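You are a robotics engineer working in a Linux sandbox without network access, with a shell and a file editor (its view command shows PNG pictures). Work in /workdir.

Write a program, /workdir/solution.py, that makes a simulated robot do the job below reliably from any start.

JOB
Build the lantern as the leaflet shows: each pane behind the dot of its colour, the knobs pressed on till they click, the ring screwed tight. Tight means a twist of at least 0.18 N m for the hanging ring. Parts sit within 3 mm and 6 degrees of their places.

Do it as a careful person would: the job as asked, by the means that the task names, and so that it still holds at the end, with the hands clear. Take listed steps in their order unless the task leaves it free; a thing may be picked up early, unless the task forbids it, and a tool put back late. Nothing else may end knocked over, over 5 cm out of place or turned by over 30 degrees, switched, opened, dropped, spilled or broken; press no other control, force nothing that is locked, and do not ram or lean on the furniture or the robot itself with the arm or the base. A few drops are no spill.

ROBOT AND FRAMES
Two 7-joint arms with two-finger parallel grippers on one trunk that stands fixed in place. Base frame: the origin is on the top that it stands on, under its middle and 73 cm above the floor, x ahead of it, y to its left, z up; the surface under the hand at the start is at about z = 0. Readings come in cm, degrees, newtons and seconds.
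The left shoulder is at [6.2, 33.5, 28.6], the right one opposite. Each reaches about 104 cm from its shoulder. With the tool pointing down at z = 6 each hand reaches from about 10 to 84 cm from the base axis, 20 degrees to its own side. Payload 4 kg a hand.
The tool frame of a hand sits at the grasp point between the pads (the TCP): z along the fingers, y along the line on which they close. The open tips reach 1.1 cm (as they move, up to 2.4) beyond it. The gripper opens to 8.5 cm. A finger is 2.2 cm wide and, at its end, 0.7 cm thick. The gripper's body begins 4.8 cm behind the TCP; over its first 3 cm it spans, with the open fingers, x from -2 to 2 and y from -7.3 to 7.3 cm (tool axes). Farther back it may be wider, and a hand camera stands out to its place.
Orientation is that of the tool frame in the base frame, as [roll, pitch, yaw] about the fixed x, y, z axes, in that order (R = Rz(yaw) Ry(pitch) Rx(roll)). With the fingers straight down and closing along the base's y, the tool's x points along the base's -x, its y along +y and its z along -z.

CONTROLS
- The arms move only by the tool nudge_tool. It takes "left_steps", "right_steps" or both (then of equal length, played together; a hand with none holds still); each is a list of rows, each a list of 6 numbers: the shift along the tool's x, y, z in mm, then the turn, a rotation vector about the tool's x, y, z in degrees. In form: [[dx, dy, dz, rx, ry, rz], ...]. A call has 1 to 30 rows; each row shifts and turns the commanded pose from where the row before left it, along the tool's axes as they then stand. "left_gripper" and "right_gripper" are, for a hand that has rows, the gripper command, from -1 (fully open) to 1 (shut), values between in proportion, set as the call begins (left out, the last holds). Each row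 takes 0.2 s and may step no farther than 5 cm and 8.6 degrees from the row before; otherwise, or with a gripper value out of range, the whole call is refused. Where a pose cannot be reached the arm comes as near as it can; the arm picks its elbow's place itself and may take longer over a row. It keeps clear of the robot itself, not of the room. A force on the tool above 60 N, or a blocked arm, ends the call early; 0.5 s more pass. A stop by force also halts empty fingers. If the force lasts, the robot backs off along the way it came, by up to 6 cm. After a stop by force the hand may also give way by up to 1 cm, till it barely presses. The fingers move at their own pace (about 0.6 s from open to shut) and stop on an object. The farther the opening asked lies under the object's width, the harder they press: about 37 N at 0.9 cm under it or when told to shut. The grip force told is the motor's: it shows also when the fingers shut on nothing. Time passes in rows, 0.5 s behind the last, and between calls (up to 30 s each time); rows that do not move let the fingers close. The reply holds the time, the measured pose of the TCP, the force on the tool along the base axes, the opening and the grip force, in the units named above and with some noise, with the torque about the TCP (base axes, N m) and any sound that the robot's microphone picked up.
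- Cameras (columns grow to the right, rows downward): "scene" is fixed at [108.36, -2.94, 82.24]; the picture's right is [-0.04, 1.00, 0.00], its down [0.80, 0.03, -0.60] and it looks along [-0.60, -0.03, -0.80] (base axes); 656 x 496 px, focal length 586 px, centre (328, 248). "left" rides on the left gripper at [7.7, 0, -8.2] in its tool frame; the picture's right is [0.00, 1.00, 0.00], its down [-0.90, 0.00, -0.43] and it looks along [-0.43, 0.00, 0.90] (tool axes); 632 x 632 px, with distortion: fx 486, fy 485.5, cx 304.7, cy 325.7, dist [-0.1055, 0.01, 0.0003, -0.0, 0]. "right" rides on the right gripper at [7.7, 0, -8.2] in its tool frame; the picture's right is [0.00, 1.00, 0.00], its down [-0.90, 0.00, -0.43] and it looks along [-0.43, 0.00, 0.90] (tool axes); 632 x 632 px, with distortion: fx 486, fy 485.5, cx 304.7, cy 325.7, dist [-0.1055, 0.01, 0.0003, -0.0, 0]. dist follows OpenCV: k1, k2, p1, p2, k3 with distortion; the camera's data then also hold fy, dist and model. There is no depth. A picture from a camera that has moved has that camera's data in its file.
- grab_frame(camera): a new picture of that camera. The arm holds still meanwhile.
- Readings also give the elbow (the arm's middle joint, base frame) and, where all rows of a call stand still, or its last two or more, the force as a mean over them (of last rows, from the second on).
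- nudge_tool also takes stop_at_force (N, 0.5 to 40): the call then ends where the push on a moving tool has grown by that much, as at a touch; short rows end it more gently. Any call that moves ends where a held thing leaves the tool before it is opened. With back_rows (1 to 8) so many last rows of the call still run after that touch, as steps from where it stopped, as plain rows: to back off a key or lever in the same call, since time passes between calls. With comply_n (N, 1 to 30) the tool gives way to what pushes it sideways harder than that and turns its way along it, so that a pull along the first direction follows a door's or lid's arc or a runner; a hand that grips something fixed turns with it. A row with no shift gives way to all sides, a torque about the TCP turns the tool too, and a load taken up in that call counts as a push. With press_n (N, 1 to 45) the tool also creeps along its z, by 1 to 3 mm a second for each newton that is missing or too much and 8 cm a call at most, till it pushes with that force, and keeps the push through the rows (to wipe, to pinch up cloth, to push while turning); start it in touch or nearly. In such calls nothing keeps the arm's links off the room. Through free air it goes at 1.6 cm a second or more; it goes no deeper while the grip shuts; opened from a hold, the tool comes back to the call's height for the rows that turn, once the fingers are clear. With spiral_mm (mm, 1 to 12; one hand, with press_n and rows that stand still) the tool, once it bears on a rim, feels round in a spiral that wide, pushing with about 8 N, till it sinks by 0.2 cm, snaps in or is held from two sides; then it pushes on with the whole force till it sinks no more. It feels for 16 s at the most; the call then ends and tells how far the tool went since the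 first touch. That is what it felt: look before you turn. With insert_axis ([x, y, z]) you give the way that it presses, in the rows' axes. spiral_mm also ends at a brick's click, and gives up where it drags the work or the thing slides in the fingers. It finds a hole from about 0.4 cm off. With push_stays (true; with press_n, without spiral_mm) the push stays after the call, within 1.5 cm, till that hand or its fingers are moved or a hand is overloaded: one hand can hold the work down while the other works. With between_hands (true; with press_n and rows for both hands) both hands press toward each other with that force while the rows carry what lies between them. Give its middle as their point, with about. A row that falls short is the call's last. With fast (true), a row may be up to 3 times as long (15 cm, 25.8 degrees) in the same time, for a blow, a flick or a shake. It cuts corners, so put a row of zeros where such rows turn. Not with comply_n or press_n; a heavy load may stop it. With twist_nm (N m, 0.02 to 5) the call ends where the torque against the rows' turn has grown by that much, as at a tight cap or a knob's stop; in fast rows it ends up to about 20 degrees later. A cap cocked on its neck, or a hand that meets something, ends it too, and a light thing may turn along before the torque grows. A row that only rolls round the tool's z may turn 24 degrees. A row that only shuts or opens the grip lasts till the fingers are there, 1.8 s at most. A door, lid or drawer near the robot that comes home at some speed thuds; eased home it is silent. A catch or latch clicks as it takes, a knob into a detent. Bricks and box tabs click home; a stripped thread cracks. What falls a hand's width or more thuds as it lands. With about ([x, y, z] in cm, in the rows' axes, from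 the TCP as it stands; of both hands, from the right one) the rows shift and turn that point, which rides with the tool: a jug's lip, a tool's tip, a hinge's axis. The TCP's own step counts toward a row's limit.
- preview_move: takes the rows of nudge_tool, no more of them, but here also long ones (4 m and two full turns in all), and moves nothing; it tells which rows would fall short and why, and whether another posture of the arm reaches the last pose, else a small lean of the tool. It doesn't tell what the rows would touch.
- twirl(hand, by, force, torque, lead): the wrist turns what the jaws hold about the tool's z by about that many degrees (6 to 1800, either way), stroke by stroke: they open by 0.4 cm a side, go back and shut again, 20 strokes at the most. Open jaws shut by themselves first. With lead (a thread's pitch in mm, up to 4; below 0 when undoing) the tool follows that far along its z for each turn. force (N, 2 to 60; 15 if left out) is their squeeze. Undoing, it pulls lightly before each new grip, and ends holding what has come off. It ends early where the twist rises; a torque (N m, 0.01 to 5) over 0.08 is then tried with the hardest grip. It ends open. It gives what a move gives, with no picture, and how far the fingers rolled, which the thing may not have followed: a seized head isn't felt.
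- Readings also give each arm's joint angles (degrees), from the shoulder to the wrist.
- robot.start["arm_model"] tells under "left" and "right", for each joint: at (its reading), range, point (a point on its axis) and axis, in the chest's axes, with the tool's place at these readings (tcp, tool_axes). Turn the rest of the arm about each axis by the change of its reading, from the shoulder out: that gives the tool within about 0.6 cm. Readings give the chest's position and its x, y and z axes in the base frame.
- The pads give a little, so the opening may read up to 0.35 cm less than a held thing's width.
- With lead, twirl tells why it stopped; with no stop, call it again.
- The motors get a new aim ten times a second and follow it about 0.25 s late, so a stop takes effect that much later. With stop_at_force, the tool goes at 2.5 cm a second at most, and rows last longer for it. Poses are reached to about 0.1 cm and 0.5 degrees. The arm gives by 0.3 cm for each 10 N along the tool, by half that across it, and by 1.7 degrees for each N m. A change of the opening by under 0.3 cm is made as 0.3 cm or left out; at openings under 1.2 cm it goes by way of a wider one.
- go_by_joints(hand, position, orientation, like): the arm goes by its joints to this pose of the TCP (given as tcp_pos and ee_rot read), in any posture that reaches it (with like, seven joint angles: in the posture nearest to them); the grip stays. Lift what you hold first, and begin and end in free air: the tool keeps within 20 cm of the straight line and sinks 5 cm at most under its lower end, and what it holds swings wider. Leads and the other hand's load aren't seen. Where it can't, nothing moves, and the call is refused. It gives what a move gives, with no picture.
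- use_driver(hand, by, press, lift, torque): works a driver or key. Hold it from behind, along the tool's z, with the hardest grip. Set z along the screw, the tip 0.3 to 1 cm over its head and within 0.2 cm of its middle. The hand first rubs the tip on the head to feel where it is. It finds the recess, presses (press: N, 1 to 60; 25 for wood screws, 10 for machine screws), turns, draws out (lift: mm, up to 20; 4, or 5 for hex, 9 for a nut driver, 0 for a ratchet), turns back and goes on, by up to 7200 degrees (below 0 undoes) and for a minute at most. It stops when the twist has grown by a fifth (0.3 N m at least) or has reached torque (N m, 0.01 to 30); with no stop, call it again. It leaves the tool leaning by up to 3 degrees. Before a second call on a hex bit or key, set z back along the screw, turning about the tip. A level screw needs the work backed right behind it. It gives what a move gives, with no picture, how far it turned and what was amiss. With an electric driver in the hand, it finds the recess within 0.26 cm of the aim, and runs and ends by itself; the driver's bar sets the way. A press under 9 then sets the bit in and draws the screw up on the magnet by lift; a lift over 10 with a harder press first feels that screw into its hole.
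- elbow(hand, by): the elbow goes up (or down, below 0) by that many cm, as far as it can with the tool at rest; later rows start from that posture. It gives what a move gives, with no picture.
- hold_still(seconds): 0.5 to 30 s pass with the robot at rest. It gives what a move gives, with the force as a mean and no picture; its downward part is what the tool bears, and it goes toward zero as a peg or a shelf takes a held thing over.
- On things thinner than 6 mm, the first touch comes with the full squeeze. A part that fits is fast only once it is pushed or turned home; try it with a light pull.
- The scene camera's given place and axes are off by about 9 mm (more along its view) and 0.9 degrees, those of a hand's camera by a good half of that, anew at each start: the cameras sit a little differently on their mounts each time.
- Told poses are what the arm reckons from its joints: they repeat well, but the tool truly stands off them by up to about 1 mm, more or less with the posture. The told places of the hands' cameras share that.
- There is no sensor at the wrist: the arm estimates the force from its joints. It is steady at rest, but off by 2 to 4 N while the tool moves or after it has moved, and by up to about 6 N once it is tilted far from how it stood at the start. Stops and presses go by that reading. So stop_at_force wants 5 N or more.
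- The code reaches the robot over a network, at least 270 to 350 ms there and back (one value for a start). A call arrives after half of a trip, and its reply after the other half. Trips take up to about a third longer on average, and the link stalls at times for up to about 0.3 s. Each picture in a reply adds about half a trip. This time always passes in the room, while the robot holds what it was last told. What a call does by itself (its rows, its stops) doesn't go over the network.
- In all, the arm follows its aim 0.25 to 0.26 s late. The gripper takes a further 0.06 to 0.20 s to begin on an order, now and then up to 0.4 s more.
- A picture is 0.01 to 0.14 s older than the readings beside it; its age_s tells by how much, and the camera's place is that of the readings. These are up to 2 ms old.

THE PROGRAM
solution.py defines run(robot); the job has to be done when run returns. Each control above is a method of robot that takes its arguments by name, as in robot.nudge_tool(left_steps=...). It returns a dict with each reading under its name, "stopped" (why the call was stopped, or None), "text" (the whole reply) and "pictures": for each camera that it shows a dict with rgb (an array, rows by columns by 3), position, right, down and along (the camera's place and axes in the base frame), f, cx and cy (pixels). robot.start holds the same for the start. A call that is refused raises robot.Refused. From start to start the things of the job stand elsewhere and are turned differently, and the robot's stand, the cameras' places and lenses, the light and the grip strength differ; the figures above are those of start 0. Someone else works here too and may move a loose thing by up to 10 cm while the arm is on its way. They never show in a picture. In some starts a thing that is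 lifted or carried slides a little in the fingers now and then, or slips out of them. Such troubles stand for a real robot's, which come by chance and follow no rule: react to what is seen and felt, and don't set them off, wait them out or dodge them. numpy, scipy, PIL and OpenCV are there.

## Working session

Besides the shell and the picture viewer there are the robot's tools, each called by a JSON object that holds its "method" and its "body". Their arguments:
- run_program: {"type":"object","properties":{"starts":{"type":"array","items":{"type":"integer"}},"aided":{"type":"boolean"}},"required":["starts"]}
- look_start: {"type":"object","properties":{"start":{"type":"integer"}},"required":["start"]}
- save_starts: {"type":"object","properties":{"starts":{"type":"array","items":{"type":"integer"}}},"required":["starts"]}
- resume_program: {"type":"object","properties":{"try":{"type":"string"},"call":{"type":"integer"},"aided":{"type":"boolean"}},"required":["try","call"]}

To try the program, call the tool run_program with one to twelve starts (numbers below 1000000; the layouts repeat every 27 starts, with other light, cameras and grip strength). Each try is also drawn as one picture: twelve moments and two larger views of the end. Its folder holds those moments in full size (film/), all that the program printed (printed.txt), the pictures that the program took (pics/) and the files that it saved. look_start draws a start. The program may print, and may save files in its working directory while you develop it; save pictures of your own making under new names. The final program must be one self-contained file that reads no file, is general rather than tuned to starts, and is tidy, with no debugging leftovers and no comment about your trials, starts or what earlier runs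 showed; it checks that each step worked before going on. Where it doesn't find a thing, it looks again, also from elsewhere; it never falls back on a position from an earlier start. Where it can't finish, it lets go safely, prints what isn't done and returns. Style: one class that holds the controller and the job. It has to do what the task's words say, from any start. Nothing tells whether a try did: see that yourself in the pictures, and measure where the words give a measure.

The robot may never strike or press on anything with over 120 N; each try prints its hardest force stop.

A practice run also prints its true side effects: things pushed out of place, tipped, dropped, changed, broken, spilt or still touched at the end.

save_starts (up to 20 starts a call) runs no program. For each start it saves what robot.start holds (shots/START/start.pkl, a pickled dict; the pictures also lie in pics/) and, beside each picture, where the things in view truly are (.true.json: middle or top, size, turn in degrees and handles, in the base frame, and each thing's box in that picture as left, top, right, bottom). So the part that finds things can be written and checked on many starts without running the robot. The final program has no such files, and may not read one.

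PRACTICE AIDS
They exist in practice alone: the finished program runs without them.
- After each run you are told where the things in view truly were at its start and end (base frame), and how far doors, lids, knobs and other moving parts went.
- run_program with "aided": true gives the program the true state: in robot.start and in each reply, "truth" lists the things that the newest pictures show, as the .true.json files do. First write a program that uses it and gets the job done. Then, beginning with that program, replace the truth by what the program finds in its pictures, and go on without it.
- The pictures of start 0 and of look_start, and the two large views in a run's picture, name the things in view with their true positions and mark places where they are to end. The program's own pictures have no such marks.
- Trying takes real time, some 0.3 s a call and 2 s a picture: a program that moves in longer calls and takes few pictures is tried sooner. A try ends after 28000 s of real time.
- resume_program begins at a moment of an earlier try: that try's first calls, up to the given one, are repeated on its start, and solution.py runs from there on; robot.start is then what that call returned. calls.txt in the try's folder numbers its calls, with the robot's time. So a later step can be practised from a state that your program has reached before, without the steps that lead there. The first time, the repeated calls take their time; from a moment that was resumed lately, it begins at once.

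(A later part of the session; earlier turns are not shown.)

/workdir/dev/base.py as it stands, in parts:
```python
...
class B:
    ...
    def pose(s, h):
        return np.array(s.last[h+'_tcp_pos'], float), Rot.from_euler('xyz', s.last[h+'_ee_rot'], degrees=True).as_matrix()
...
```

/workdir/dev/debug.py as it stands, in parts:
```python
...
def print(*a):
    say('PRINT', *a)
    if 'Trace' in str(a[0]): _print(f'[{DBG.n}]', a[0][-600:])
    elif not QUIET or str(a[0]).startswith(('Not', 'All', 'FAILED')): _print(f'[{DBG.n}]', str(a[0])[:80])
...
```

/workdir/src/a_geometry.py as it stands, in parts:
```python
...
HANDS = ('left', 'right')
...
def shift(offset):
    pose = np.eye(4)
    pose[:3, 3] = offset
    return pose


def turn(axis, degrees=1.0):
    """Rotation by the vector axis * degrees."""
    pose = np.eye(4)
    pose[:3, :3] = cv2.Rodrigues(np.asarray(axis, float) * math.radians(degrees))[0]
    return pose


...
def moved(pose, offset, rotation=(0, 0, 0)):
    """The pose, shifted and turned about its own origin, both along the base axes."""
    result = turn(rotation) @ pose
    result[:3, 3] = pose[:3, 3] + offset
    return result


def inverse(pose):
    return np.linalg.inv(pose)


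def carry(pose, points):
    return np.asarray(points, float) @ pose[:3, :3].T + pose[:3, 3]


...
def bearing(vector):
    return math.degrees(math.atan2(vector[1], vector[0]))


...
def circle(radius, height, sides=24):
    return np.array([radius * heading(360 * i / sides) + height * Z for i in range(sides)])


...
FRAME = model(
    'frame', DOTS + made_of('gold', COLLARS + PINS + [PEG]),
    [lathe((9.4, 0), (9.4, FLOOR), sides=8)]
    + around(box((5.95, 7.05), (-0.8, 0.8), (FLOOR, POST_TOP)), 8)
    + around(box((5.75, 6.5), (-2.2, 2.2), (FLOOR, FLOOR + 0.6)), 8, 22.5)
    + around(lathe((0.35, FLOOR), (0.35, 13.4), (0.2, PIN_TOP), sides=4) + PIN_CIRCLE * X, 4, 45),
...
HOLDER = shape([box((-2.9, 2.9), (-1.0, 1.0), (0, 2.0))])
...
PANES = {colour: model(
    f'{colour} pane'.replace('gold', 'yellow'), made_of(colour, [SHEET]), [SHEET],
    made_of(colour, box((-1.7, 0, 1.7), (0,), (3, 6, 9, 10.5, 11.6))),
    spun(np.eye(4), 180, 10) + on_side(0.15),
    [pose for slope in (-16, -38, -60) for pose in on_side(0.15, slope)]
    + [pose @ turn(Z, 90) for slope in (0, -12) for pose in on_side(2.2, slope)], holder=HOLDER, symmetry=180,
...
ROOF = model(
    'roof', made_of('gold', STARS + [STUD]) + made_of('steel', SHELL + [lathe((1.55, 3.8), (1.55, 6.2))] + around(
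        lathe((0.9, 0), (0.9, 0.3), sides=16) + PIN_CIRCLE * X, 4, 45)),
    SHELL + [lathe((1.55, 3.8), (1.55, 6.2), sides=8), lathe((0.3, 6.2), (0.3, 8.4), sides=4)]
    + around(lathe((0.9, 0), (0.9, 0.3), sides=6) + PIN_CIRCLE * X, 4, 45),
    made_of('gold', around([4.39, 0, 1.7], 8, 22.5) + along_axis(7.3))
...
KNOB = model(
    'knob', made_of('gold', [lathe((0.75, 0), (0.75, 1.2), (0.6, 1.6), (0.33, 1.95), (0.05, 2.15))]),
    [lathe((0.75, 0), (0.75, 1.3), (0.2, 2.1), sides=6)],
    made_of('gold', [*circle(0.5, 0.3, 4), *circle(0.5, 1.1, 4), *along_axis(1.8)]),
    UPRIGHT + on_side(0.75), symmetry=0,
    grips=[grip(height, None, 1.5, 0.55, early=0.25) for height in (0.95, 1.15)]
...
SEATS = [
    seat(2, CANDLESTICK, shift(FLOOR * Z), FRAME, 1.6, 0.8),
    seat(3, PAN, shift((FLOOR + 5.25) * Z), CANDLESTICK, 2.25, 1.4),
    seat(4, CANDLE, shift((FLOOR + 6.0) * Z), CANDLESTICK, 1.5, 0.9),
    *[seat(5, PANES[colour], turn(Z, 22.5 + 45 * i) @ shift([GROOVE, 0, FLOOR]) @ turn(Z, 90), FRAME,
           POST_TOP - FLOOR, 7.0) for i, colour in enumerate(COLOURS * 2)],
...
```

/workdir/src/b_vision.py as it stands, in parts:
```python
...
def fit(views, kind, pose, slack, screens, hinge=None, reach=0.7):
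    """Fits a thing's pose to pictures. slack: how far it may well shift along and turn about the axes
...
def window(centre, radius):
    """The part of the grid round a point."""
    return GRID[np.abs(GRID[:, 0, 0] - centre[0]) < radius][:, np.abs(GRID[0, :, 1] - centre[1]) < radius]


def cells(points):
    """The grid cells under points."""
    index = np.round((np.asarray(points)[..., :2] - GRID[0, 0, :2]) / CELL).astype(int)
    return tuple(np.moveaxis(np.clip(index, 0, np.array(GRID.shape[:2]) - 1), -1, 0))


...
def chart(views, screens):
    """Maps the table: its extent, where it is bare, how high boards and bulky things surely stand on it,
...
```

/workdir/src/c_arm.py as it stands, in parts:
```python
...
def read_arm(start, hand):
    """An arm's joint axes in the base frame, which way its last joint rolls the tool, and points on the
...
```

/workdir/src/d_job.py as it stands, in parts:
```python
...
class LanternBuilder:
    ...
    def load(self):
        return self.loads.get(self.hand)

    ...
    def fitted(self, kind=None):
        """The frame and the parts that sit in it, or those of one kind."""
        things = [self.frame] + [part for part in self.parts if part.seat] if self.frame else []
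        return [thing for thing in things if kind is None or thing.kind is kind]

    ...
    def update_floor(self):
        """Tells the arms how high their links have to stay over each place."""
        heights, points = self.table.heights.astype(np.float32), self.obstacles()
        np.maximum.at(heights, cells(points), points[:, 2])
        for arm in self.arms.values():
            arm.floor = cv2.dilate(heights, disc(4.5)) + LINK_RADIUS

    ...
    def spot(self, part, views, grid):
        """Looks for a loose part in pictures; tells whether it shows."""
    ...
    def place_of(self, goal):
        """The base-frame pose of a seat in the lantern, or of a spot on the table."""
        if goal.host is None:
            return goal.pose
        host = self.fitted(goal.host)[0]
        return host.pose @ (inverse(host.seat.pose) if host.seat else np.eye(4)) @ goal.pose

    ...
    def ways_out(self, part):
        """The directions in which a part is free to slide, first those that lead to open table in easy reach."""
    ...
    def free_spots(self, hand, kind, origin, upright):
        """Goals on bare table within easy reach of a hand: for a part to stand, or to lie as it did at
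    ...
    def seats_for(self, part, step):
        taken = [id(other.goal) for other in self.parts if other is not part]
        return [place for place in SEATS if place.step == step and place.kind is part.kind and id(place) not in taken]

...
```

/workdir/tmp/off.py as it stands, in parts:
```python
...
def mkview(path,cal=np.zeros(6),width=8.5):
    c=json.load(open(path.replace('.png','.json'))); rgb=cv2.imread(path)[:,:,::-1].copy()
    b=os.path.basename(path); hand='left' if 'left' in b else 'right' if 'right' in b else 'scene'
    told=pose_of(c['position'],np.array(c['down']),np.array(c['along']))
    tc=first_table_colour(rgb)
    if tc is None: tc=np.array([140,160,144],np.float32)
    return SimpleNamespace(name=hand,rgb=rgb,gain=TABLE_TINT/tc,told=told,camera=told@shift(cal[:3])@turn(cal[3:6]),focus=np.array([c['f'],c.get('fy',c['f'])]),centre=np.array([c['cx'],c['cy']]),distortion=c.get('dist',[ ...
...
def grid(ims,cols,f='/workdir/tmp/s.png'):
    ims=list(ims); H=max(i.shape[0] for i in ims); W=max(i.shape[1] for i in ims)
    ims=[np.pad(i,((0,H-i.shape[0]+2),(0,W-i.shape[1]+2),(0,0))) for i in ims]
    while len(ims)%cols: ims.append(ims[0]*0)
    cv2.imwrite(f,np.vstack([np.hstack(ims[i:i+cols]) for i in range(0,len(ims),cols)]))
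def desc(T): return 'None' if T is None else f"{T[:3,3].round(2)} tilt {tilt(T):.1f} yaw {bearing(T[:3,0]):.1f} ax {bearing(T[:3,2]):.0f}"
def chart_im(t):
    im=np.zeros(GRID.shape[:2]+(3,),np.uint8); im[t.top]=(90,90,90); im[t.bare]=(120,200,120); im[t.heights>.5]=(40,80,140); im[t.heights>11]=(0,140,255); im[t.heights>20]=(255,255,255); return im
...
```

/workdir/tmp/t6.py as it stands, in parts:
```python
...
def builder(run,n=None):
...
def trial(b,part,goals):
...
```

View /workdir/tmp/s.png

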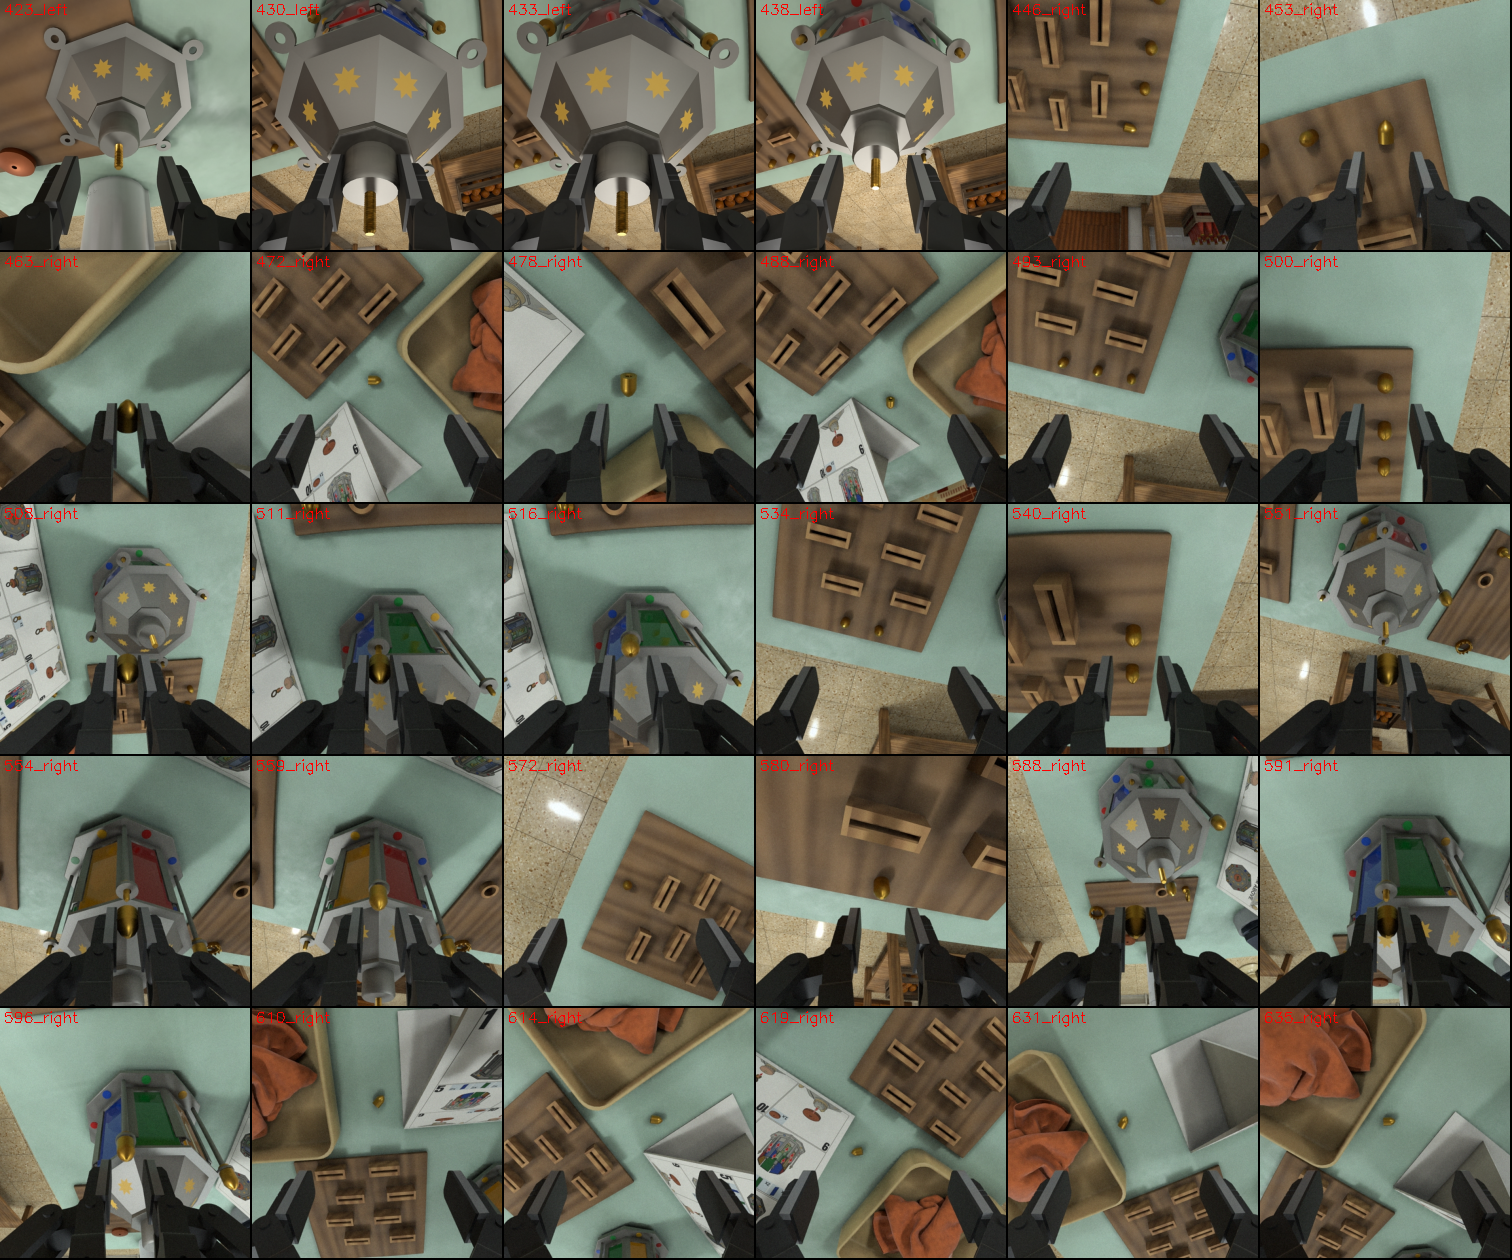

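```bash
cd /workdir && grep -n "def chart" -A62 src/b_vision.py; grep -n "def headroom" -A12 src/*.py; grep -n "^KNOB" -A8 src/a_geometry.py; grep -n "def grip(" -A10 src/a_geometry.py;  grep -n "def gripper" -A32 src/*.py; cat dev/debug.py
```

```text
344:def chart(views, screens):
345-    """Maps the table: its extent, where it is bare, how high boards and bulky things surely stand on it,
346-    and how high the boards do if their edges are taken generously."""
347-    layer = layers(views, GRID, screens)
348-    nothing = np.zeros(GRID.shape[:2], bool)
349-    bare = layer('table', 0) > 0.3
350-    top = hull_of(functools.reduce(np.logical_or, blobs(opened(bare, 0.8), 120), nothing))
351-    wood = cv2.blur(layer('wood', 2), (5, 5)) > 0.4
352-    patches = blobs(opened(wood & top, 1.2), 150)
353-    boards, rectangles = (functools.reduce(np.logical_or, map(fill, patches), nothing)
354-                          for fill in (hull_of, rectangle_round))
355-    taken = nothing.copy()
356-    for thing, pose in screens:
357-        under = nothing.copy()
358-        under[cells(carry(pose, thing.corners))] = True
359-        taken |= hull_of(under)
360-    heights = BOARD * cv2.erode(boards.astype(np.uint8), disc(1.0))
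361-    for patch in blobs(opened(top & ~bare & ~boards & ~taken, 3.0), 280):
362-        patch = hull_of(patch)
363-        heights[patch] = leaflet_heights(GRID[patch]) if layer('paper', 0)[patch].mean() > 0.2 else 12.0
364-    return SimpleNamespace(top=top, bare=bare & top, heights=heights,
365-                           boards=BOARD * cv2.dilate(rectangles.astype(np.uint8), disc(0.4)))
src/c_arm.py:104:def headroom(thing, pose, heights):
src/c_arm.py-105-    """How far a shape at a pose stays above a height map."""
src/c_arm.py-106-    points = carry(pose, np.vstack([thing.skin, thing.corners]))
src/c_arm.py-107-    return float(np.min(points[:, 2] - heights[cells(points)]))
src/c_arm.py-108-
src/c_arm.py-109-
src/c_arm.py-110-def backed(tool, length):
src/c_arm.py-111-    return tool @ shift(-length * Z)
src/c_arm.py-112-
src/c_arm.py-113-
src/c_arm.py-114-def raised(pose, height):
src/c_arm.py-115-    return moved(pose, height * Z)
src/c_arm.py-116-
295:KNOB = model(
296-    'knob', made_of('gold', [lathe((0.75, 0), (0.75, 1.2), (0.6, 1.6), (0.33, 1.95), (0.05, 2.15))]),
297-    [lathe((0.75, 0), (0.75, 1.3), (0.2, 2.1), sides=6)],
298-    made_of('gold', [*circle(0.5, 0.3, 4), *circle(0.5, 1.1, 4), *along_axis(1.8)]),
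299-    UPRIGHT + on_side(0.75), symmetry=0,
300-    grips=[grip(height, None, 1.5, 0.55, early=0.25) for height in (0.95, 1.15)]
301-    + [grip(1.07, Z, 2.15, 0.55, lying=True)])
302-
303-TOOTH = [[r, y, 1.0] for r in (1.75, 2.05) for y in (-0.42, 0.42)] + [[1.75, 0, 1.7], [2.05, 0, 1.7]]
207:def grip(height, closing, width, cover, lying=False, low=False, early=0.0):
208-    """A way to hold a part.
209-
210-    height: where on its axis; closing: along which of its axes (None: any way across); width: how wide
211-    it is there; cover: how far the finger tips pass that point; lying: it only serves for a part that
212-    lies; low: the tips go down to the table, but no farther; early: how high over its seat the part is let go.
213-    """
214-    return SimpleNamespace(height=height, closing=closing, width=width, cover=cover, lying=lying or low, low=low,
215-                           early=early)
216-
217-
src/b_vision.py:30:def gripper(width):
src/b_vision.py-31-    """The hand in its tool frame at an opening: fingers, links and body in front, then wrist and camera."""
src/b_vision.py-32-    return hand_shape(round(10 * float(np.clip(width, 0, OPEN))))
src/b_vision.py-33-
src/b_vision.py-34-
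src/b_vision.py-35-# ---------------------------------------------------------------- pictures
src/b_vision.py-36-
src/b_vision.py-37-TABLE_TINT = np.array([0.875, 1.0, 0.9], np.float32)
src/b_vision.py-38-CELL = 0.4
src/b_vision.py-39-GRID = np.stack(np.meshgrid(np.arange(0, 100, CELL), np.arange(-76, 64, CELL), [0.0], indexing='ij'), axis=-1)[:, :, 0]
src/b_vision.py-40-MATERIALS = {
src/b_vision.py-41-    'gold': lambda warm, yellow, light: ramp(yellow - warm / 3, 0.17, 0.32) * band(warm, 0.04, 0.42, 0.1),
src/b_vision.py-42-    'red': lambda warm, yellow, light: ramp(warm - yellow, 0.04, 0.22) * ramp(warm, 0.12, 0.25),
src/b_vision.py-43-    'green': lambda warm, yellow, light: ramp(yellow - 0.8 * warm, 0.23, 0.42) * ramp(warm, 0.18, 0.06),
src/b_vision.py-44-    'blue': lambda warm, yellow, light: ramp(yellow, 0.0, -0.17),
src/b_vision.py-45-    'copper': lambda warm, yellow, light: ramp(warm, 0.25, 0.335) * band(yellow, 0.1, 0.28, 0.07),
src/b_vision.py-46-    'wax': lambda warm, yellow, light: (
src/b_vision.py-47-        band(warm, 0.0, 0.11, 0.06) * band(yellow, 0.1, 0.21, 0.04) * ramp(light, 0.4, 0.6)),
src/b_vision.py-48-    'steel': lambda warm, yellow, light: (
src/b_vision.py-49-        band(warm, -0.04, 0.04, 0.06) * ramp(yellow, 0.12, 0.06) * ramp(light, 0.3, 0.6)),
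src/b_vision.py-50-    'table': lambda warm, yellow, light: (
src/b_vision.py-51-        band(warm, -0.17, -0.09, 0.04) * band(yellow, 0.06, 0.15, 0.04) * ramp(light, 0.4, 0.6)),
src/b_vision.py-52-    'wood': lambda warm, yellow, light: (
src/b_vision.py-53-        band(warm, 0.17, 0.3, 0.04) * band(yellow, 0.1, 0.22, 0.05) * ramp(light, 0.8, 0.65)),
src/b_vision.py-54-    'paper': lambda warm, yellow, light: (
src/b_vision.py-55-        band(warm, -0.03, 0.06, 0.04) * band(yellow, -0.03, 0.06, 0.04) * ramp(light, 0.55, 0.8)),
src/b_vision.py-56-}
src/b_vision.py-57-
src/b_vision.py-58-
src/b_vision.py-59-def ramp(values, zero, one):
src/b_vision.py-60-    return np.clip((values - zero) / (one - zero), 0, 1)
src/b_vision.py-61-
src/b_vision.py-62-


# ================================================================ DEV ONLY
import pickle, time, traceback, base64, zlib
KINDS = {k.name: k for k in [FRAME, ROOFED_FRAME, CANDLESTICK, PAN, CANDLE, ROOF, KNOB, CROWN, HOOD, RING, *PANES.values()]}
def desc(T): return 'None' if T is None else f"({T[0,3]:.2f} {T[1,3]:.2f} {T[2,3]:.2f} tilt {tilt(T):.1f} yaw {bearing(T[:3,0]):.1f} ax {bearing(T[:3,2]):.0f})"
DBG = SimpleNamespace(n=0, depth=0, fits=[], views={}, b=None, t0=time.time(), quiet=0)
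_print = print
LOGF = open('log.txt', 'w')
def say(*a): _print(f'[{DBG.n}]' + ' ' * DBG.depth, *a, flush=True, file=LOGF)
def print(*a):
    say('PRINT', *a)
    if 'Trace' in str(a[0]): _print(f'[{DBG.n}]', a[0][-600:])
    elif not QUIET or str(a[0]).startswith(('Not', 'All', 'FAILED')): _print(f'[{DBG.n}]', str(a[0])[:80])
QUIET = False
def pack_screens(ss): return [(s.name if hasattr(s, 'name') else 'holder' if s is HOLDER else None, p) for s, p in ss]
_fit = fit
def fit(views, kind, pose, slack, screens, hinge=None, reach=0.7):
    r = _fit(views, kind, pose, slack, screens, hinge, reach); axes = np.eye(3) if hinge is None else hinge[:3, :3]
    DBG.fits.append(dict(n=DBG.n, views=[(v.n, v.camera) for v in views], kind=kind.name, pose=pose, slack=slack, screens=pack_screens(screens), hinge=hinge, reach=reach, out=r[0], q=r[1]))
    if not DBG.quiet:
        o, a = difference(pose, r[0])
        say(f'fit#{len(DBG.fits)-1} {kind.name} v{[v.n for v in views]} q {r[1]:.2f} d {(o @ axes).round(2)} {(a @ axes).round(1)} -> {desc(r[0])}')
    return r
class Spy:
    def __init__(s, robot): s.r = robot; s.start = robot.start; s.Refused = robot.Refused
    def __getattr__(s, k):
        def f(**a):
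            try: r = getattr(s.r, k)(**a)
            except s.Refused as e: say('REFUSED', k, str(e)[:150]); raise
            DBG.n += 1
            b = DBG.b
            if k != 'grab_frame' and b.hand and (r['stopped'] or DBG.verbose):
                h = b.hand
                say(k, {x: y for x, y in a.items() if not x.endswith('steps') and x not in ('like', 'position', 'orientation')}, 't', r['time_s'], r[h + '_tcp_pos'], r[h + '_ee_rot'], 'F', r[h + '_ft_force'], 'T', r[h + '_wrist_torque'], 'w', r[h + '_grip_width'], (r['stopped'] or '').replace('the force on the tool changed by as much as was asked', 'FORCE').split('; the commanded pose now lies')[0][:250])
            if k != 'grab_frame':
                extra = [l for l in r['text'].split('\n') if l and not l.startswith(('time_s', 'left_', 'right_', 'chest', 'stopped', 'truth', 'left joints', 'right joints', 'hardest press', 'stops so far'))]
                if extra: say('TEXT', ' | '.join(extra)[:400])
            return r
        return f
def _wrap(name, quiet=False):
    g = getattr(LanternBuilder, name)
    def f(self, *a, **k):
        tag = ' '.join(x.kind.name for x in a if hasattr(x, 'kind'))
        if name == 'install': checkpoint(self, tag)
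        n0 = len(DBG.fits); t = time.process_time(); DBG.depth += 1; DBG.quiet += quiet
        try: r = g(self, *a, **k)
        finally: DBG.depth -= 1; DBG.quiet -= quiet
        x = ''
        if name in ('spot', 'sits'): x = f'{r} {desc(a[0].pose)} q {max([f["q"] for f in DBG.fits[n0:] if f["kind"] == a[0].kind.name], default=0):.2f}'
        if name == 'sits': x += f' views {len(a[1])} off {(a[0].pose - self.place_of(a[0].goal))[:3, 3].round(2)}'
        if name == 'twist_borne': x = f'{r:.2f}'
        if name == 'push_home': x = f'clicked {self.clicked}'
        if name == 'plan': x = r and f'cost {r.cost:.2f} {r.hand} h {r.way.height} hold {r.hold[:3, 3].round(2)} axis {r.hold[:3, 2].round(2)}'
        if name == 'calibrate': x = f'{self.hand} {np.round(np.concatenate(difference(np.eye(4), self.mounts[self.hand])), 2)} {desc(self.frame.pose)}'
        if name == 'sight_frame': x = f'{desc(r[0])} {r[1]:.2f}'
        if name == 'slide_on': x = f'short {(self.tool[:3, 3] - a[1][:3, 3]).round(2)}'
        if name == 'set_down': x = ''
        if name in ('take', 'clasp', 'hand_over'): x = f'width {self.width} hold {self.load.hold[:3, 3].round(2)}'
        if name in ('track', 'check_hold'): x = r
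        say(f'= {name} {tag} {x} [{time.process_time() - t:.1f}s cpu, sim {self.reading["time_s"]}, real {time.time() - DBG.t0:.0f}]')
        return r
    setattr(LanternBuilder, name, f)
for _n in ('spot', 'calibrate', 'find_frame'): _wrap(_n, True)
for _n in ('plan', 'take', 'slide_on', 'sits', 'install', 'set_down', 'search', 'let_go', 'find_lantern', 'survey', 'aim', 'twist_borne', 'push_home', 'screw_tight', 'shove', 'hand_over', 'clasp'): _wrap(_n)
_attempt = LanternBuilder.attempt
def attempt(self, subject, action, *a):
    def g(*a):
        try: action(*a)
        except RuntimeError: raise
        except Exception: print(traceback.format_exc()); raise
    return _attempt(self, subject, g, *a)
LanternBuilder.attempt = attempt
_look = LanternBuilder.look
def look(self, camera=None):
    v = _look(self, camera); v.n = DBG.n
    DBG.views[v.n] = {**{k: x for k, x in vars(v).items() if k not in ('rgb', 'maps', 'screens')}, 'tool': self.tool, 'width': self.width}
    return v
LanternBuilder.look = look
def state_of(b):
    def thing(p): return {**vars(p), 'tried': [([id(g) for g in p.kind.grips].index(id(w)), t) for w, t in getattr(p, 'tried', [])], 'kind': p.kind.name, **{k: next((i for i, s in enumerate(SEATS) if s is getattr(p, k, None)), None) for k in ('seat', 'goal')}}
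    d = {k: v for k, v in vars(b).items() if k not in ('robot', 'reading', 'frame', 'parts', 'load', 'loads', 'survey')}
    return dict(d=d, frame=thing(b.frame), parts=[thing(p) for p in b.parts], n=DBG.n)
def restore(b, st):
    def thing(d): return SimpleNamespace(**{'origin': None, 'sure': True, 'misses': 0, **d, 'tried': [(KINDS[d['kind']].grips[t[0]], t[1]) for t in d.get('tried', []) if isinstance(t, tuple)], 'kind': KINDS[d['kind']], **{k: None if d[k] is None else SEATS[d[k]] for k in ('seat', 'goal')}})
    vars(b).update(st['d']); b.frame = thing(st['frame']); b.parts = [thing(p) for p in st['parts']]; b.loads = {}
    if not hasattr(b, 'tints'): b.tints = {c: TABLE_TINT / g for c, g in b.gains.items()}
    for a in b.arms.values(): a.columns = np.vstack([COLUMN + a.points[0] * [1, side, 0] for side in (1, -1)])
def checkpoint(b, tag):
    say('CHECKPOINT', tag)
    open(f'state_{DBG.n}.z', 'wb').write(zlib.compress(pickle.dumps(state_of(b))))
def run(robot):
    DBG.verbose = VERBOSE
    if STATE:
        st = pickle.loads(zlib.decompress(base64.b64decode(STATE)))
        b = LanternBuilder.__new__(LanternBuilder); b.robot, b.reading = Spy(robot), robot.start; restore(b, st); DBG.n = st['n']
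        b.survey = lambda: None
    else:
        b = LanternBuilder(Spy(robot))
    DBG.b = b
    try:
        EXPERIMENT(b) if EXPERIMENT else b.run()
    except Exception:
        print(traceback.format_exc())
    finally:
        pickle.dump(dict(fits=DBG.fits, views=DBG.views, table=b.table), open('log.pkl', 'wb'))
EXPERIMENT = None
np.set_printoptions(suppress=True)
```

```bash
cd /workdir && cat tmp/t6.py; cat src/c_arm.py; sed -n 1,34p src/b_vision.py; sed -n 300,344p src/b_vision.py; python3 -c "print(50030%27)"; ls runs | awk -F'start' '{if ($2%27==26) print $0}'; cat tmp/ed.py; grep -n "PASSED_ON" src/*.py
```

```text
exec(open('/workdir/tmp/off.py').read())
def builder(run,n=None):
    L=Log(run); n=n or min(int(f.split('_')[-1][:-2]) for f in glob.glob(L.dir+'/**/state_*',recursive=True)); st=L.state(n); b=LanternBuilder.__new__(LanternBuilder)
    def thing(d): return SimpleNamespace(**{'tries':0, 'misses':0, 'origin':None, **d, 'tried':[], 'kind': KINDS[d['kind']], **{k: None if d.get(k) is None else SEATS[d[k]] for k in ('seat','goal')}})
    vars(b).update(st['d']); b.frame = thing(st['frame']); b.parts = [thing(p) for p in st['parts']]; b.loads = {}
    s=int(L.dir.split('start')[-1]); f=f'/workdir/shots/{s}/start.pkl'
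    if not hasattr(b.arms['left'],'spin'):
        start=pickle.load(open(f,'rb')); b.arms={h:read_arm(start,h) for h in HANDS}
    for a in b.arms.values(): a.columns=np.vstack([COLUMN + a.points[0] * [1, side, 0] for side in (1, -1)])
    b.frame.sure=True
    if not hasattr(b.table,'boards'):
        b.table.boards=np.minimum(b.table.heights,BOARD)
        if L.pics:
            s0=L.state(min(int(f.split('_')[-1][:-2]) for f in glob.glob(L.dir+'/state_*.z'))); views=[L.view(m) for m in sorted(L.d['views'])[:len(b.lookouts)+1]]
            for v in views: v.camera=v.told@b.mounts[v.name]
            b.table=chart(views,[(KINDS[p['kind']],p['pose']) for p in s0['parts']+[s0['frame']] if p['pose'] is not None]+[(HOLDER,p) for p in s0['d']['holders']])
    b.update_floor(); b.log=L
    return b
def trial(b,part,goals):
    for i in range(4):
        t=time.time(); b.update_floor(); p0=part.pose
        r=b.choose(part,goals)
        if not r:
            for along in b.ways_out(part):
                if ps:=b.pushers(part,along): break
            else: print('  '*i+part.kind.name,desc(part.pose),'FAIL','%.1fs'%(time.time()-t)); return goals[0]
            c,h,tool=min(ps,key=lambda p:p[0]); print('  '*i+part.kind.name,desc(part.pose),f'SHOVE {bearing(along):.0f} {h} cost {c:.2f}',desc(tool),'%.1fs'%(time.time()-t)); part.pose=moved(part.pose,SHOVE*along); continue
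        c,g,pose=b.placing(b.arms[r.hand],part,r.hold,r.way,r.goals); tool=part.pose@inverse(r.hold); t2=pose@inverse(r.hold)
        print('  '*i+part.kind.name,desc(part.pose),f'cost {r.cost:.2f} (place {c:.2f}) {r.hand} h {r.way.height} w {r.way.width} aside {carry(r.hold,r.way.height*Z)[0]:.2f} lean {180-tilt(tool):.0f}->{180-tilt(t2):.0f} to {"seat" if g.host else "air %s"%pose[:3,3].round() if g.onward is not None else "stand" if stands(pose) else "lie"}','j7 %.0f'%solve(b.arms[r.hand],t2)[6] if part.kind is RING else '','%.1fs'%(time.time()-t),flush=True)
        if g.host: return g
        if g.onward is not None:
            o=OTHER[r.hand]; way=part.kind.grips[0]; t3=pose@inverse(g.onward); part.pose=pose
            gp=gap(gripper(way.width+1.6),t3,carry(t2,gripper(r.way.width).skin)); gq=gap(gripper(r.way.width+.7),t2,carry(t3,gripper(way.width).skin))
            n=b.placing(b.arms[o],part,g.onward,way,goals)
            print('  '*i+'   onward',o,desc(t3),'strain %.2f gaps %.2f %.2f'%(strain(b.arms[o],t3),gp,gq),'seat cost',n and round(n[0],2),'giver',desc(t2))
            return n[1] if n else goals[0]
        part.pose=settled(part.kind,pose)
    return goals[0]
def dry(b,steps=range(2,11)):
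    for step in range(2,11):
        while waiting := [part for part in b.parts if not part.seat and b.seats_for(part, step)]:
            part=min(waiting,key=b.turn_of); g=trial(b,part,b.seats_for(part,step)) if step in steps and part.pose is not None else b.seats_for(part,step)[0]
            part.seat=part.goal=g; part.pose=b.place_of(g)
if __name__=='__main__':
    for r in sys.argv[2:]: print('==',r); dry(builder(r),eval(sys.argv[1]))


# ---------------------------------------------------------------- the arm

WRIST, LINK_RADIUS = 31.0, 6.5
COLUMN = lathe(*[(7.5, height) for height in range(0, 60, 3)], sides=16)
STILL = [0.0] * 6
LOWEST_JOINTS = np.array([-165, -120, -170, 14, -170, 12, -165])
HIGHEST_JOINTS = np.array([165, 120, 170, 141, 170, 113, 165])


def read_arm(start, hand):
    """An arm's joint axes in the base frame, which way its last joint rolls the tool, and points on the
    columns that carry the arms."""
    told = start['arm_model'][hand]
    chest = pose_of(start['chest position'], *np.array(start['chest axes'], float)[1:])
    points = carry(chest, told['point'])
    return SimpleNamespace(
        at=told['at'], points=points, axes=[unit(chest[:3, :3] @ axis) for axis in told['axis']],
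        shoulder=np.array([*points[0, :2], points[1, 2]]), floor=np.zeros(GRID.shape[:2]),
        columns=np.vstack([COLUMN + points[0] * [1, side, 0] for side in (1, -1)]),
        spin=np.sign(np.dot(told['axis'][6], told['tool_axes'][2])),
        tool=chest @ pose_of(told['tcp'], *np.array(told['tool_axes'], float)[1:]))


def forward(arm, joints):
    """The tool's pose at these joint angles, with each joint's axis and a point on it."""
    pose, axes, points = np.eye(4), [], []
    for axis, point, at, joint in zip(arm.axes, arm.points, arm.at, joints):
        axes.append(pose[:3, :3] @ axis)
        points.append(carry(pose, point))
        step = turn(axis, joint - at)
        step[:3, 3] = point - step[:3, :3] @ point
        pose = pose @ step
    return pose @ arm.tool, np.array(axes), np.array(points)


def wrist_from_shoulder(arm, tool):
    return tool[:3, 3] - WRIST * tool[:3, 2] - arm.shoulder


def spare(joints):
    return np.minimum(joints - LOWEST_JOINTS, HIGHEST_JOINTS - joints)


def links_clear(arm, points):
    """Whether the upper arm and the forearm stay above the arm's floor, given the points of its joints."""
    links = np.vstack([np.linspace(arm.shoulder, points[3], 8)[2:], np.linspace(points[3], points[5], 6)])
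    return bool(np.all(links[:, 2] > arm.floor[cells(links)]))


def solve(arm, tool):
    """Joint angles with the elbow up that reach a tool pose, all but the last within limits and with the
    links clear of the room; or None."""
    wrist = wrist_from_shoulder(arm, tool)
    if not 22 < np.linalg.norm(wrist) < 72:
        return None
    joints = np.array([np.sign(arm.axes[0][2]) * bearing(wrist), 30, 0, 80, 0, 70, 0])
    pose, axes, _ = forward(arm, joints)
    joints[6] = bearing(tool[:3, 0] @ pose[:3, :3]) * np.sign(axes[6] @ pose[:3, 2])
    used = [0, 1, 3, 4, 5, 6]
    for _ in range(25):
        pose, axes, points = forward(arm, joints)
        offset, rotation = difference(pose, tool)
        error = np.concatenate([offset, 20 * np.radians(rotation)])
        if np.abs(error).max() < 0.05:
            joints = (joints + 180) % 360 - 180
            return joints if spare(joints)[:6].min() > 0 and links_clear(arm, points) else None
        slopes = np.hstack([np.cross(axes, pose[:3, 3] - points), 20 * axes])[used]
        step = np.degrees(np.linalg.solve(slopes @ slopes.T + np.eye(6), slopes @ error))
        joints[used] += step * min(1, 30 / np.abs(step).max())
    return None


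def strain(arm, tool):
    """How near to its limits the arm comes at a tool pose: 0 when at ease, infinite out of reach."""
    joints = solve(arm, tool) if gap(gripper(OPEN / 2), tool, arm.columns) > 2.5 else None
    if joints is None or spare(joints).min() < 0:
        return math.inf
    return float(np.sum(ramp(spare(joints), 25, 0) ** 2))


def rows_between(start, goal, pace, swing=6.0):
    """Rows for nudge_tool that lead straight from one tool pose to another and come to rest there."""
    offset, rotation = difference(start, goal)
    count = math.ceil(max(np.linalg.norm(offset) / pace, np.linalg.norm(rotation) / swing, 1))
    axes = [between(start, goal, i / count)[:3, :3] for i in range(count)]
    return [(np.concatenate([10 * offset @ a, rotation @ a]) / count).tolist() for a in axes] + [STILL]


def rolls(degrees, step):
    """Rows for nudge_tool that turn the tool about its own axis and come to rest."""
    count = math.ceil(abs(degrees) / step)
    return [[0.0] * 5 + [float(degrees / count)]] * count + [STILL] * 2


def gap(thing, pose, points):
    """The least distance, up to 3 cm, between a shape at a pose and some points."""
    local = carry(inverse(pose), points)
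    near = np.all((local > thing.corners.min(axis=0) - 3) & (local < thing.corners.max(axis=0) + 3), axis=1)
    return float(depth_outside(thing.body, local[near]).min(initial=3.0))


def headroom(thing, pose, heights):
    """How far a shape at a pose stays above a height map."""
    points = carry(pose, np.vstack([thing.skin, thing.corners]))
    return float(np.min(points[:, 2] - heights[cells(points)]))


def backed(tool, length):
    return tool @ shift(-length * Z)


def raised(pose, height):
    return moved(pose, height * Z)


def stands(pose):
    return tilt(pose) < 40


def overturned(pose):
    return tilt(pose) > 140


# ---------------------------------------------------------------- the hand

OPEN = 8.5
CAMERA_MOUNT = pose_of([7.7, 0, -8.2], np.array([-0.9, 0, -0.43]), [-0.43, 0, 0.9])


def finger_reach(width):
    """How far the finger tips pass the TCP at this opening."""
    return math.sqrt(5.75 ** 2 - (width / 2 - 0.55) ** 2) - 3.32


@functools.lru_cache(maxsize=None)
def hand_shape(millimetres):
    inner, tip = millimetres / 20, finger_reach(millimetres / 10)
    finger = [box((-1.1, 1.1), (inner, inner + 0.75), (tip - 3.8, tip)),
              np.vstack([box((-0.8, 0.8), (inner + 0.5, inner + 1.2), (tip - 1.2,)),
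                         box((-1.3, 1.3), (inner + 0.1, inner + 1.6), (tip - 4.0,))]),
              np.vstack([box((-1.95, 1.95), (inner, inner + 1.6), (tip - 4.4,)),
                         box((-1.95, 1.95), (0.8, 3.8), (-9.0,))]),
              np.vstack([box((-1.35, 1.35), (inner, inner + 1.6), (tip - 4.0,)),
                         box((-1.35, 1.35), (inner + 3.3,), (tip - 4.8, tip - 6.0)),
                         box((-1.35, 1.35), (0.8, 6.8), (-9.0,))])]
    front = finger + [piece * [1, -1, 1] for piece in finger] + [box((-3.2, 3.2), (-3.0, 3.0), (-9.0, -6.2))]
    back = [lathe((4.9, -9.0), (4.9, -36.0), sides=8), box((3.0, 10.4), (-2.8, 2.8), (-13.5, -7.2))]
    return SimpleNamespace(**vars(shape(front + back, 3.0)), front=shape(front, 3.0), tips=np.vstack(front[0:8:4]))


def gripper(width):
    """The hand in its tool frame at an opening: fingers, links and body in front, then wrist and camera."""
    return hand_shape(round(10 * float(np.clip(width, 0, OPEN))))


def detect(views, kind, grid, region, screens, fallen, last):
    """The pose within a region of a grid, or near its last one, at which a thing best explains the pictures,
    and how well. One that may have fallen is also looked for aslant, on the frame's base and on the holders."""
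    supports = (0.0, BOARD, FLOOR, BOARD + 2) if fallen else (0.0, BOARD)
    poses = guesses(layers(views, grid, screens), grid, kind, region, supports, fallen)[:60]
    poses += [] if last is None else [last]
    poses.sort(key=lambda pose: -agreement(views, kind, pose, with_holder(kind, pose, screens), 0.3))
    fits = [fit_at_rest(views, kind, pose, screens) for pose in poses[:14 if fallen else 5]]
    if fits and fallen and kind.falls:
        best = max(fits, key=lambda found: found[1])[0]
        fits += [fit_at_rest(views, kind, best @ shift(slide * Z), screens) for slide in (-2.4, -1.2, 1.2, 2.4)]
    return max(fits, key=lambda found: found[1], default=(None, 0.0))


def blobs(mask, least_area):
    """The connected patches of a grid mask that cover at least this many square cm."""
    labels, count = ndimage.label(mask)
    return [labels == i for i in range(1, count + 1) if np.sum(labels == i) * CELL ** 2 >= least_area]


def hull_of(mask):
    filled = np.zeros(mask.shape, np.uint8)
    if mask.any():
        cv2.fillConvexPoly(filled, cv2.convexHull(cv2.findNonZero(mask.astype(np.uint8))), 1)
    return filled > 0


def rectangle_round(mask):
    corners = cv2.boxPoints(cv2.minAreaRect(cv2.findNonZero(mask.astype(np.uint8))))
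    return cv2.fillConvexPoly(np.zeros(mask.shape, np.uint8), corners.round().astype(np.int32), 1) > 0


def opened(mask, radius):
    return cv2.morphologyEx(mask.astype(np.uint8), cv2.MORPH_OPEN, disc(radius)) > 0


def leaflet_heights(points):
    """How high the leaflet stands over the points of its footprint: it rises from the long side that
    faces away from the robot."""
    outward = max((heading(yaw) for yaw in range(-90, 90, 2)),
                  key=lambda way: np.sum(points @ way > np.max(points @ way) - 2.5))
    return np.minimum(3 + 1.5 * (np.max(points @ outward) - points @ outward), 26)


def chart(views, screens):
26
015_start53
019_start80
021_start80
023_start26
032_start1079
033_start50003
037_start50030
def edit(path, *pairs):
    p='/workdir/'+path; s=open(p).read()
    for a,b in zip(pairs[::2],pairs[1::2]):
        assert s.count(a)==1, (s.count(a), a)
        s=s.replace(a,b)
    open(p,'w').write(s)
def method(name, new, path='src/d_job.py', indent='    '):
    "replace a def (method or function) by new text"
    import re
    p='/workdir/'+path; s=open(p).read()
    m=re.search(r'^'+indent+r'def '+name+r'\(.*?(?=^'+(indent+r'(?:def |@|# ---)|^\S' if indent else r'(?!\s|$)')+r'|\Z)', s, re.S|re.M)
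    assert m, name
    old=m.group(0); tail=old[len(old.rstrip('\n')):]
    s=s[:m.start()]+(new.strip('\n')+tail if new.strip() else '')+s[m.end():]
    open(p,'w').write(s)
src/a_geometry.py:324:PASSED_ON = [RING, *DISCS, *PANES.values()]
src/d_job.py:558:        if lies and kind in PASSED_ON:
```

```bash
cd /workdir && ls runs/032_start1079 runs/023_start26 | head -70 | tr '\n' ' '; ls runs/037_start50030/pics/*.png | head -30 | xargs -n1 basename | tr '\n' ' '; cat runs/037_start50030/pics/$(ls runs/037_start50030/pics | grep json | sed -n 8p); ls shots | tr '\n' ' '
```

```text
runs/023_start26: calls.txt film film.png log.pkl log.txt pics printed.txt solution.py state_119.z state_143.z state_166.z state_189.z state_213.z state_236.z state_259.z state_282.z state_305.z state_328.z state_352.z state_375.z state_399.z state_423.z state_445.z state_494.z state_530.z state_570.z state_605.z state_63.z state_631.z state_658.z state_83.z state_91.z  runs/032_start1079: calls.txt film film.png log.pkl log.txt pics printed.txt solution.py state_105.z state_128.z state_151.z state_174.z state_198.z state_221.z state_244.z state_267.z state_290.z state_313.z state_337.z state_361.z state_385.z state_412.z state_435.z state_473.z state_510.z state_546.z state_579.z state_605.z state_61.z state_631.z state_81.z state_85.z 000_left.png 000_right.png 000_scene.png 005_scene.png 007_right.png 010_right.png 013_right.png 015_right.png 018_right.png 020_right.png 023_right.png 025_right.png 028_right.png 030_right.png 033_right.png 035_right.png 039_left.png 042_left.png 044_left.png 047_left.png 049_left.png 052_left.png 054_left.png 057_left.png 060_left.png 062_left.png 065_left.png 069_right.png 071_right.png 074_right.png {"position": [74.04, -15.16, 45.2], "right": [0.6443,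 -0.7647, 0.0005], "down": [-0.7536, -0.6351, -0.1692], "along": [0.1298, 0.1087, -0.9856], "f": 486.0, "cx": 304.7, "cy": 325.7, "fy": 485.5, "dist": [-0.1055, 0.01, 0.0003, -0.0, 0], "model": "radial", "age_s": 0.041}0 1 10 1000 1001 1002 1003 1004 1005 1006 1007 1008 1009 1010 1011 1012 1013 1014 1015 1016 1017 1018 1019 1020 1021 1022 1023 1024 1025 1026 1027 1028 1029 1030 1031 1032 1033 1034 1035 1036 1037 1038 1039 1040 1041 1042 1043 1044 1045 1046 1047 1048 1049 1050 1051 1052 1053 1054 1055 1056 1057 1058 1059 1060 1061 1062 1063 1064 1065 1066 1067 1068 1069 1070 1071 1072 1073 1074 1075 1076 1077 1078 1079 1080 1081 1082 1083 1084 1085 1086 1087 1088 1089 1090 1091 1092 1093 1094 1095 1096 11 113 12 13 130 14 15 16 17 18 19 2 20 21 22 23 24 25 26 27 28 29 3 30 31 32 33 34 35 36 37 38 39 4 5 6 66 7 8 9 
```

{"method": "save_starts", "body": {"starts": [50030]}}

```text
shots/50030: start.pkl, pics/000_scene.true.json, pics/000_right.true.json, pics/000_left.true.json
```

```bash
cd /workdir && cat > tmp/t20.py <<'E'
import sys
_n=__name__; __name__='x'; exec(open('/workdir/tmp/t6.py').read()); __name__=_n
def b30():
    b=builder('032_start1079',435)
    start=pickle.load(open('shots/50030/start.pkl','rb')); b.arms={h:read_arm(start,h) for h in HANDS}
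    d='runs/037_start50030/pics/'
    fs=sorted(f for f in glob.glob(d+'*.png') if 5<=int(os.path.basename(f)[:3])<=49)
    views=[mkview(f) for f in fs]
    old=b.frame.pose; new=shift([46.5,-2,0])@turn(Z,19)
    sc=[(FRAME,new),(ROOF,shift([14.4,16.8,.8]))]+[(p.kind,p.origin) for p in b.parts if p.kind in PANES.values()]+[(HOLDER,p) for p in b.holders]
    for t in b.fitted(): t.pose=new@inverse(old)@t.pose
    b.table=chart(views,sc); b.update_floor()
    knobs=[p for p in b.parts if p.kind is KNOB]
    for p in knobs[1:]:
        g=b.seats_for(p,7)[0]; p.seat=p.goal=g; p.pose=b.place_of(g)
    k=knobs[0]; k.tries=2; k.pose=None
    b.spot(k,[mkview(d+f'{n}_right.png') for n in (610,614,619)],window(np.array([47.6,-43.3,3]),20))
    return b,k
if __name__=='__main__':
    b,k=b30(); print(desc(k.pose)); print([(s.step,s.kind.name) for s in SEATS])
    im=chart_im(b.table); c=cells(k.pose[:3,3]); cv2.circle(im,(int(c[1]),int(c[0])),2,(0,0,255),-1)
    for g in b.free_spots('right',KNOB,moved(k.pose,np.array([25,38,0])),False):
        c=cells(g.pose[:3,3]); cv2.circle(im,(int(c[1]),int(c[0])),1,(255,0,0),-1)
    grid([cv2.resize(im,None,fx=3,fy=3,interpolation=0)],1)
    print([round(bearing(a)) for a in b.ways_out(k)])
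    trial(b,k,b.seats_for(k,7))
E
python3 tmp/t20.py
```

```text
None
[(2, 'candlestick'), (3, 'drip pan'), (4, 'candle'), (5, 'red pane'), (5, 'yellow pane'), (5, 'green pane'), (5, 'blue pane'), (5, 'red pane'), (5, 'yellow pane'), (5, 'green pane'), (5, 'blue pane'), (6, 'roof'), (7, 'knob'), (7, 'knob'), (7, 'knob'), (7, 'knob'), (8, 'crown'), (9, 'smoke hood'), (10, 'ring')]Traceback (most recent call last):
  File "/workdir/tmp/t20.py", line 21, in <module>
    im=chart_im(b.table); c=cells(k.pose[:3,3]); cv2.circle(im,(int(c[1]),int(c[0])),2,(0,0,255),-1)
                                  ~~~~~~^^^^^^
TypeError: 'NoneType' object is not subscriptable
```

View /workdir/tmp/s.png

```text
The path /workdir/tmp/s.png does not exist. Please provide a valid path.
```

```bash
cd /workdir && python3 - <<'E'
s=open('tmp/t20.py').read()
s=s.replace("    b.spot(k,[mkview(d+f'{n}_right.png') for n in (610,614,619)],window(np.array([47.6,-43.3,3]),20))","    v=mkview(d+'610_right.png'); k.pose=max((fit([v],KNOB,shift([47.6,-43.3,.75])@turn(Z,y)@turn(X,90)@shift(-Z),(1,1,.01,.1,.1,20),[]) for y in range(0,360,30)),key=lambda f:f[1])[0]; k.pose=moved(k.pose,np.array([47.6,-43.3,.75])-carry(k.pose,1.07*Z))")
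open('tmp/t20.py','w').write(s)
E
python3 tmp/t20.py
```

```text
[ 47.6  -42.23   0.75] tilt 90.0 yaw 0.0 ax -90
[(2, 'candlestick'), (3, 'drip pan'), (4, 'candle'), (5, 'red pane'), (5, 'yellow pane'), (5, 'green pane'), (5, 'blue pane'), (5, 'red pane'), (5, 'yellow pane'), (5, 'green pane'), (5, 'blue pane'), (6, 'roof'), (7, 'knob'), (7, 'knob'), (7, 'knob'), (7, 'knob'), (8, 'crown'), (9, 'smoke hood'), (10, 'ring')]
[30, 45, 60, 75, 90, 105, -135, 120, -150, 135, -165, 150, 180, 165]
knob [ 47.6  -42.23   0.75] tilt 90.0 yaw 0.0 ax -90 FAIL 4.5s
```

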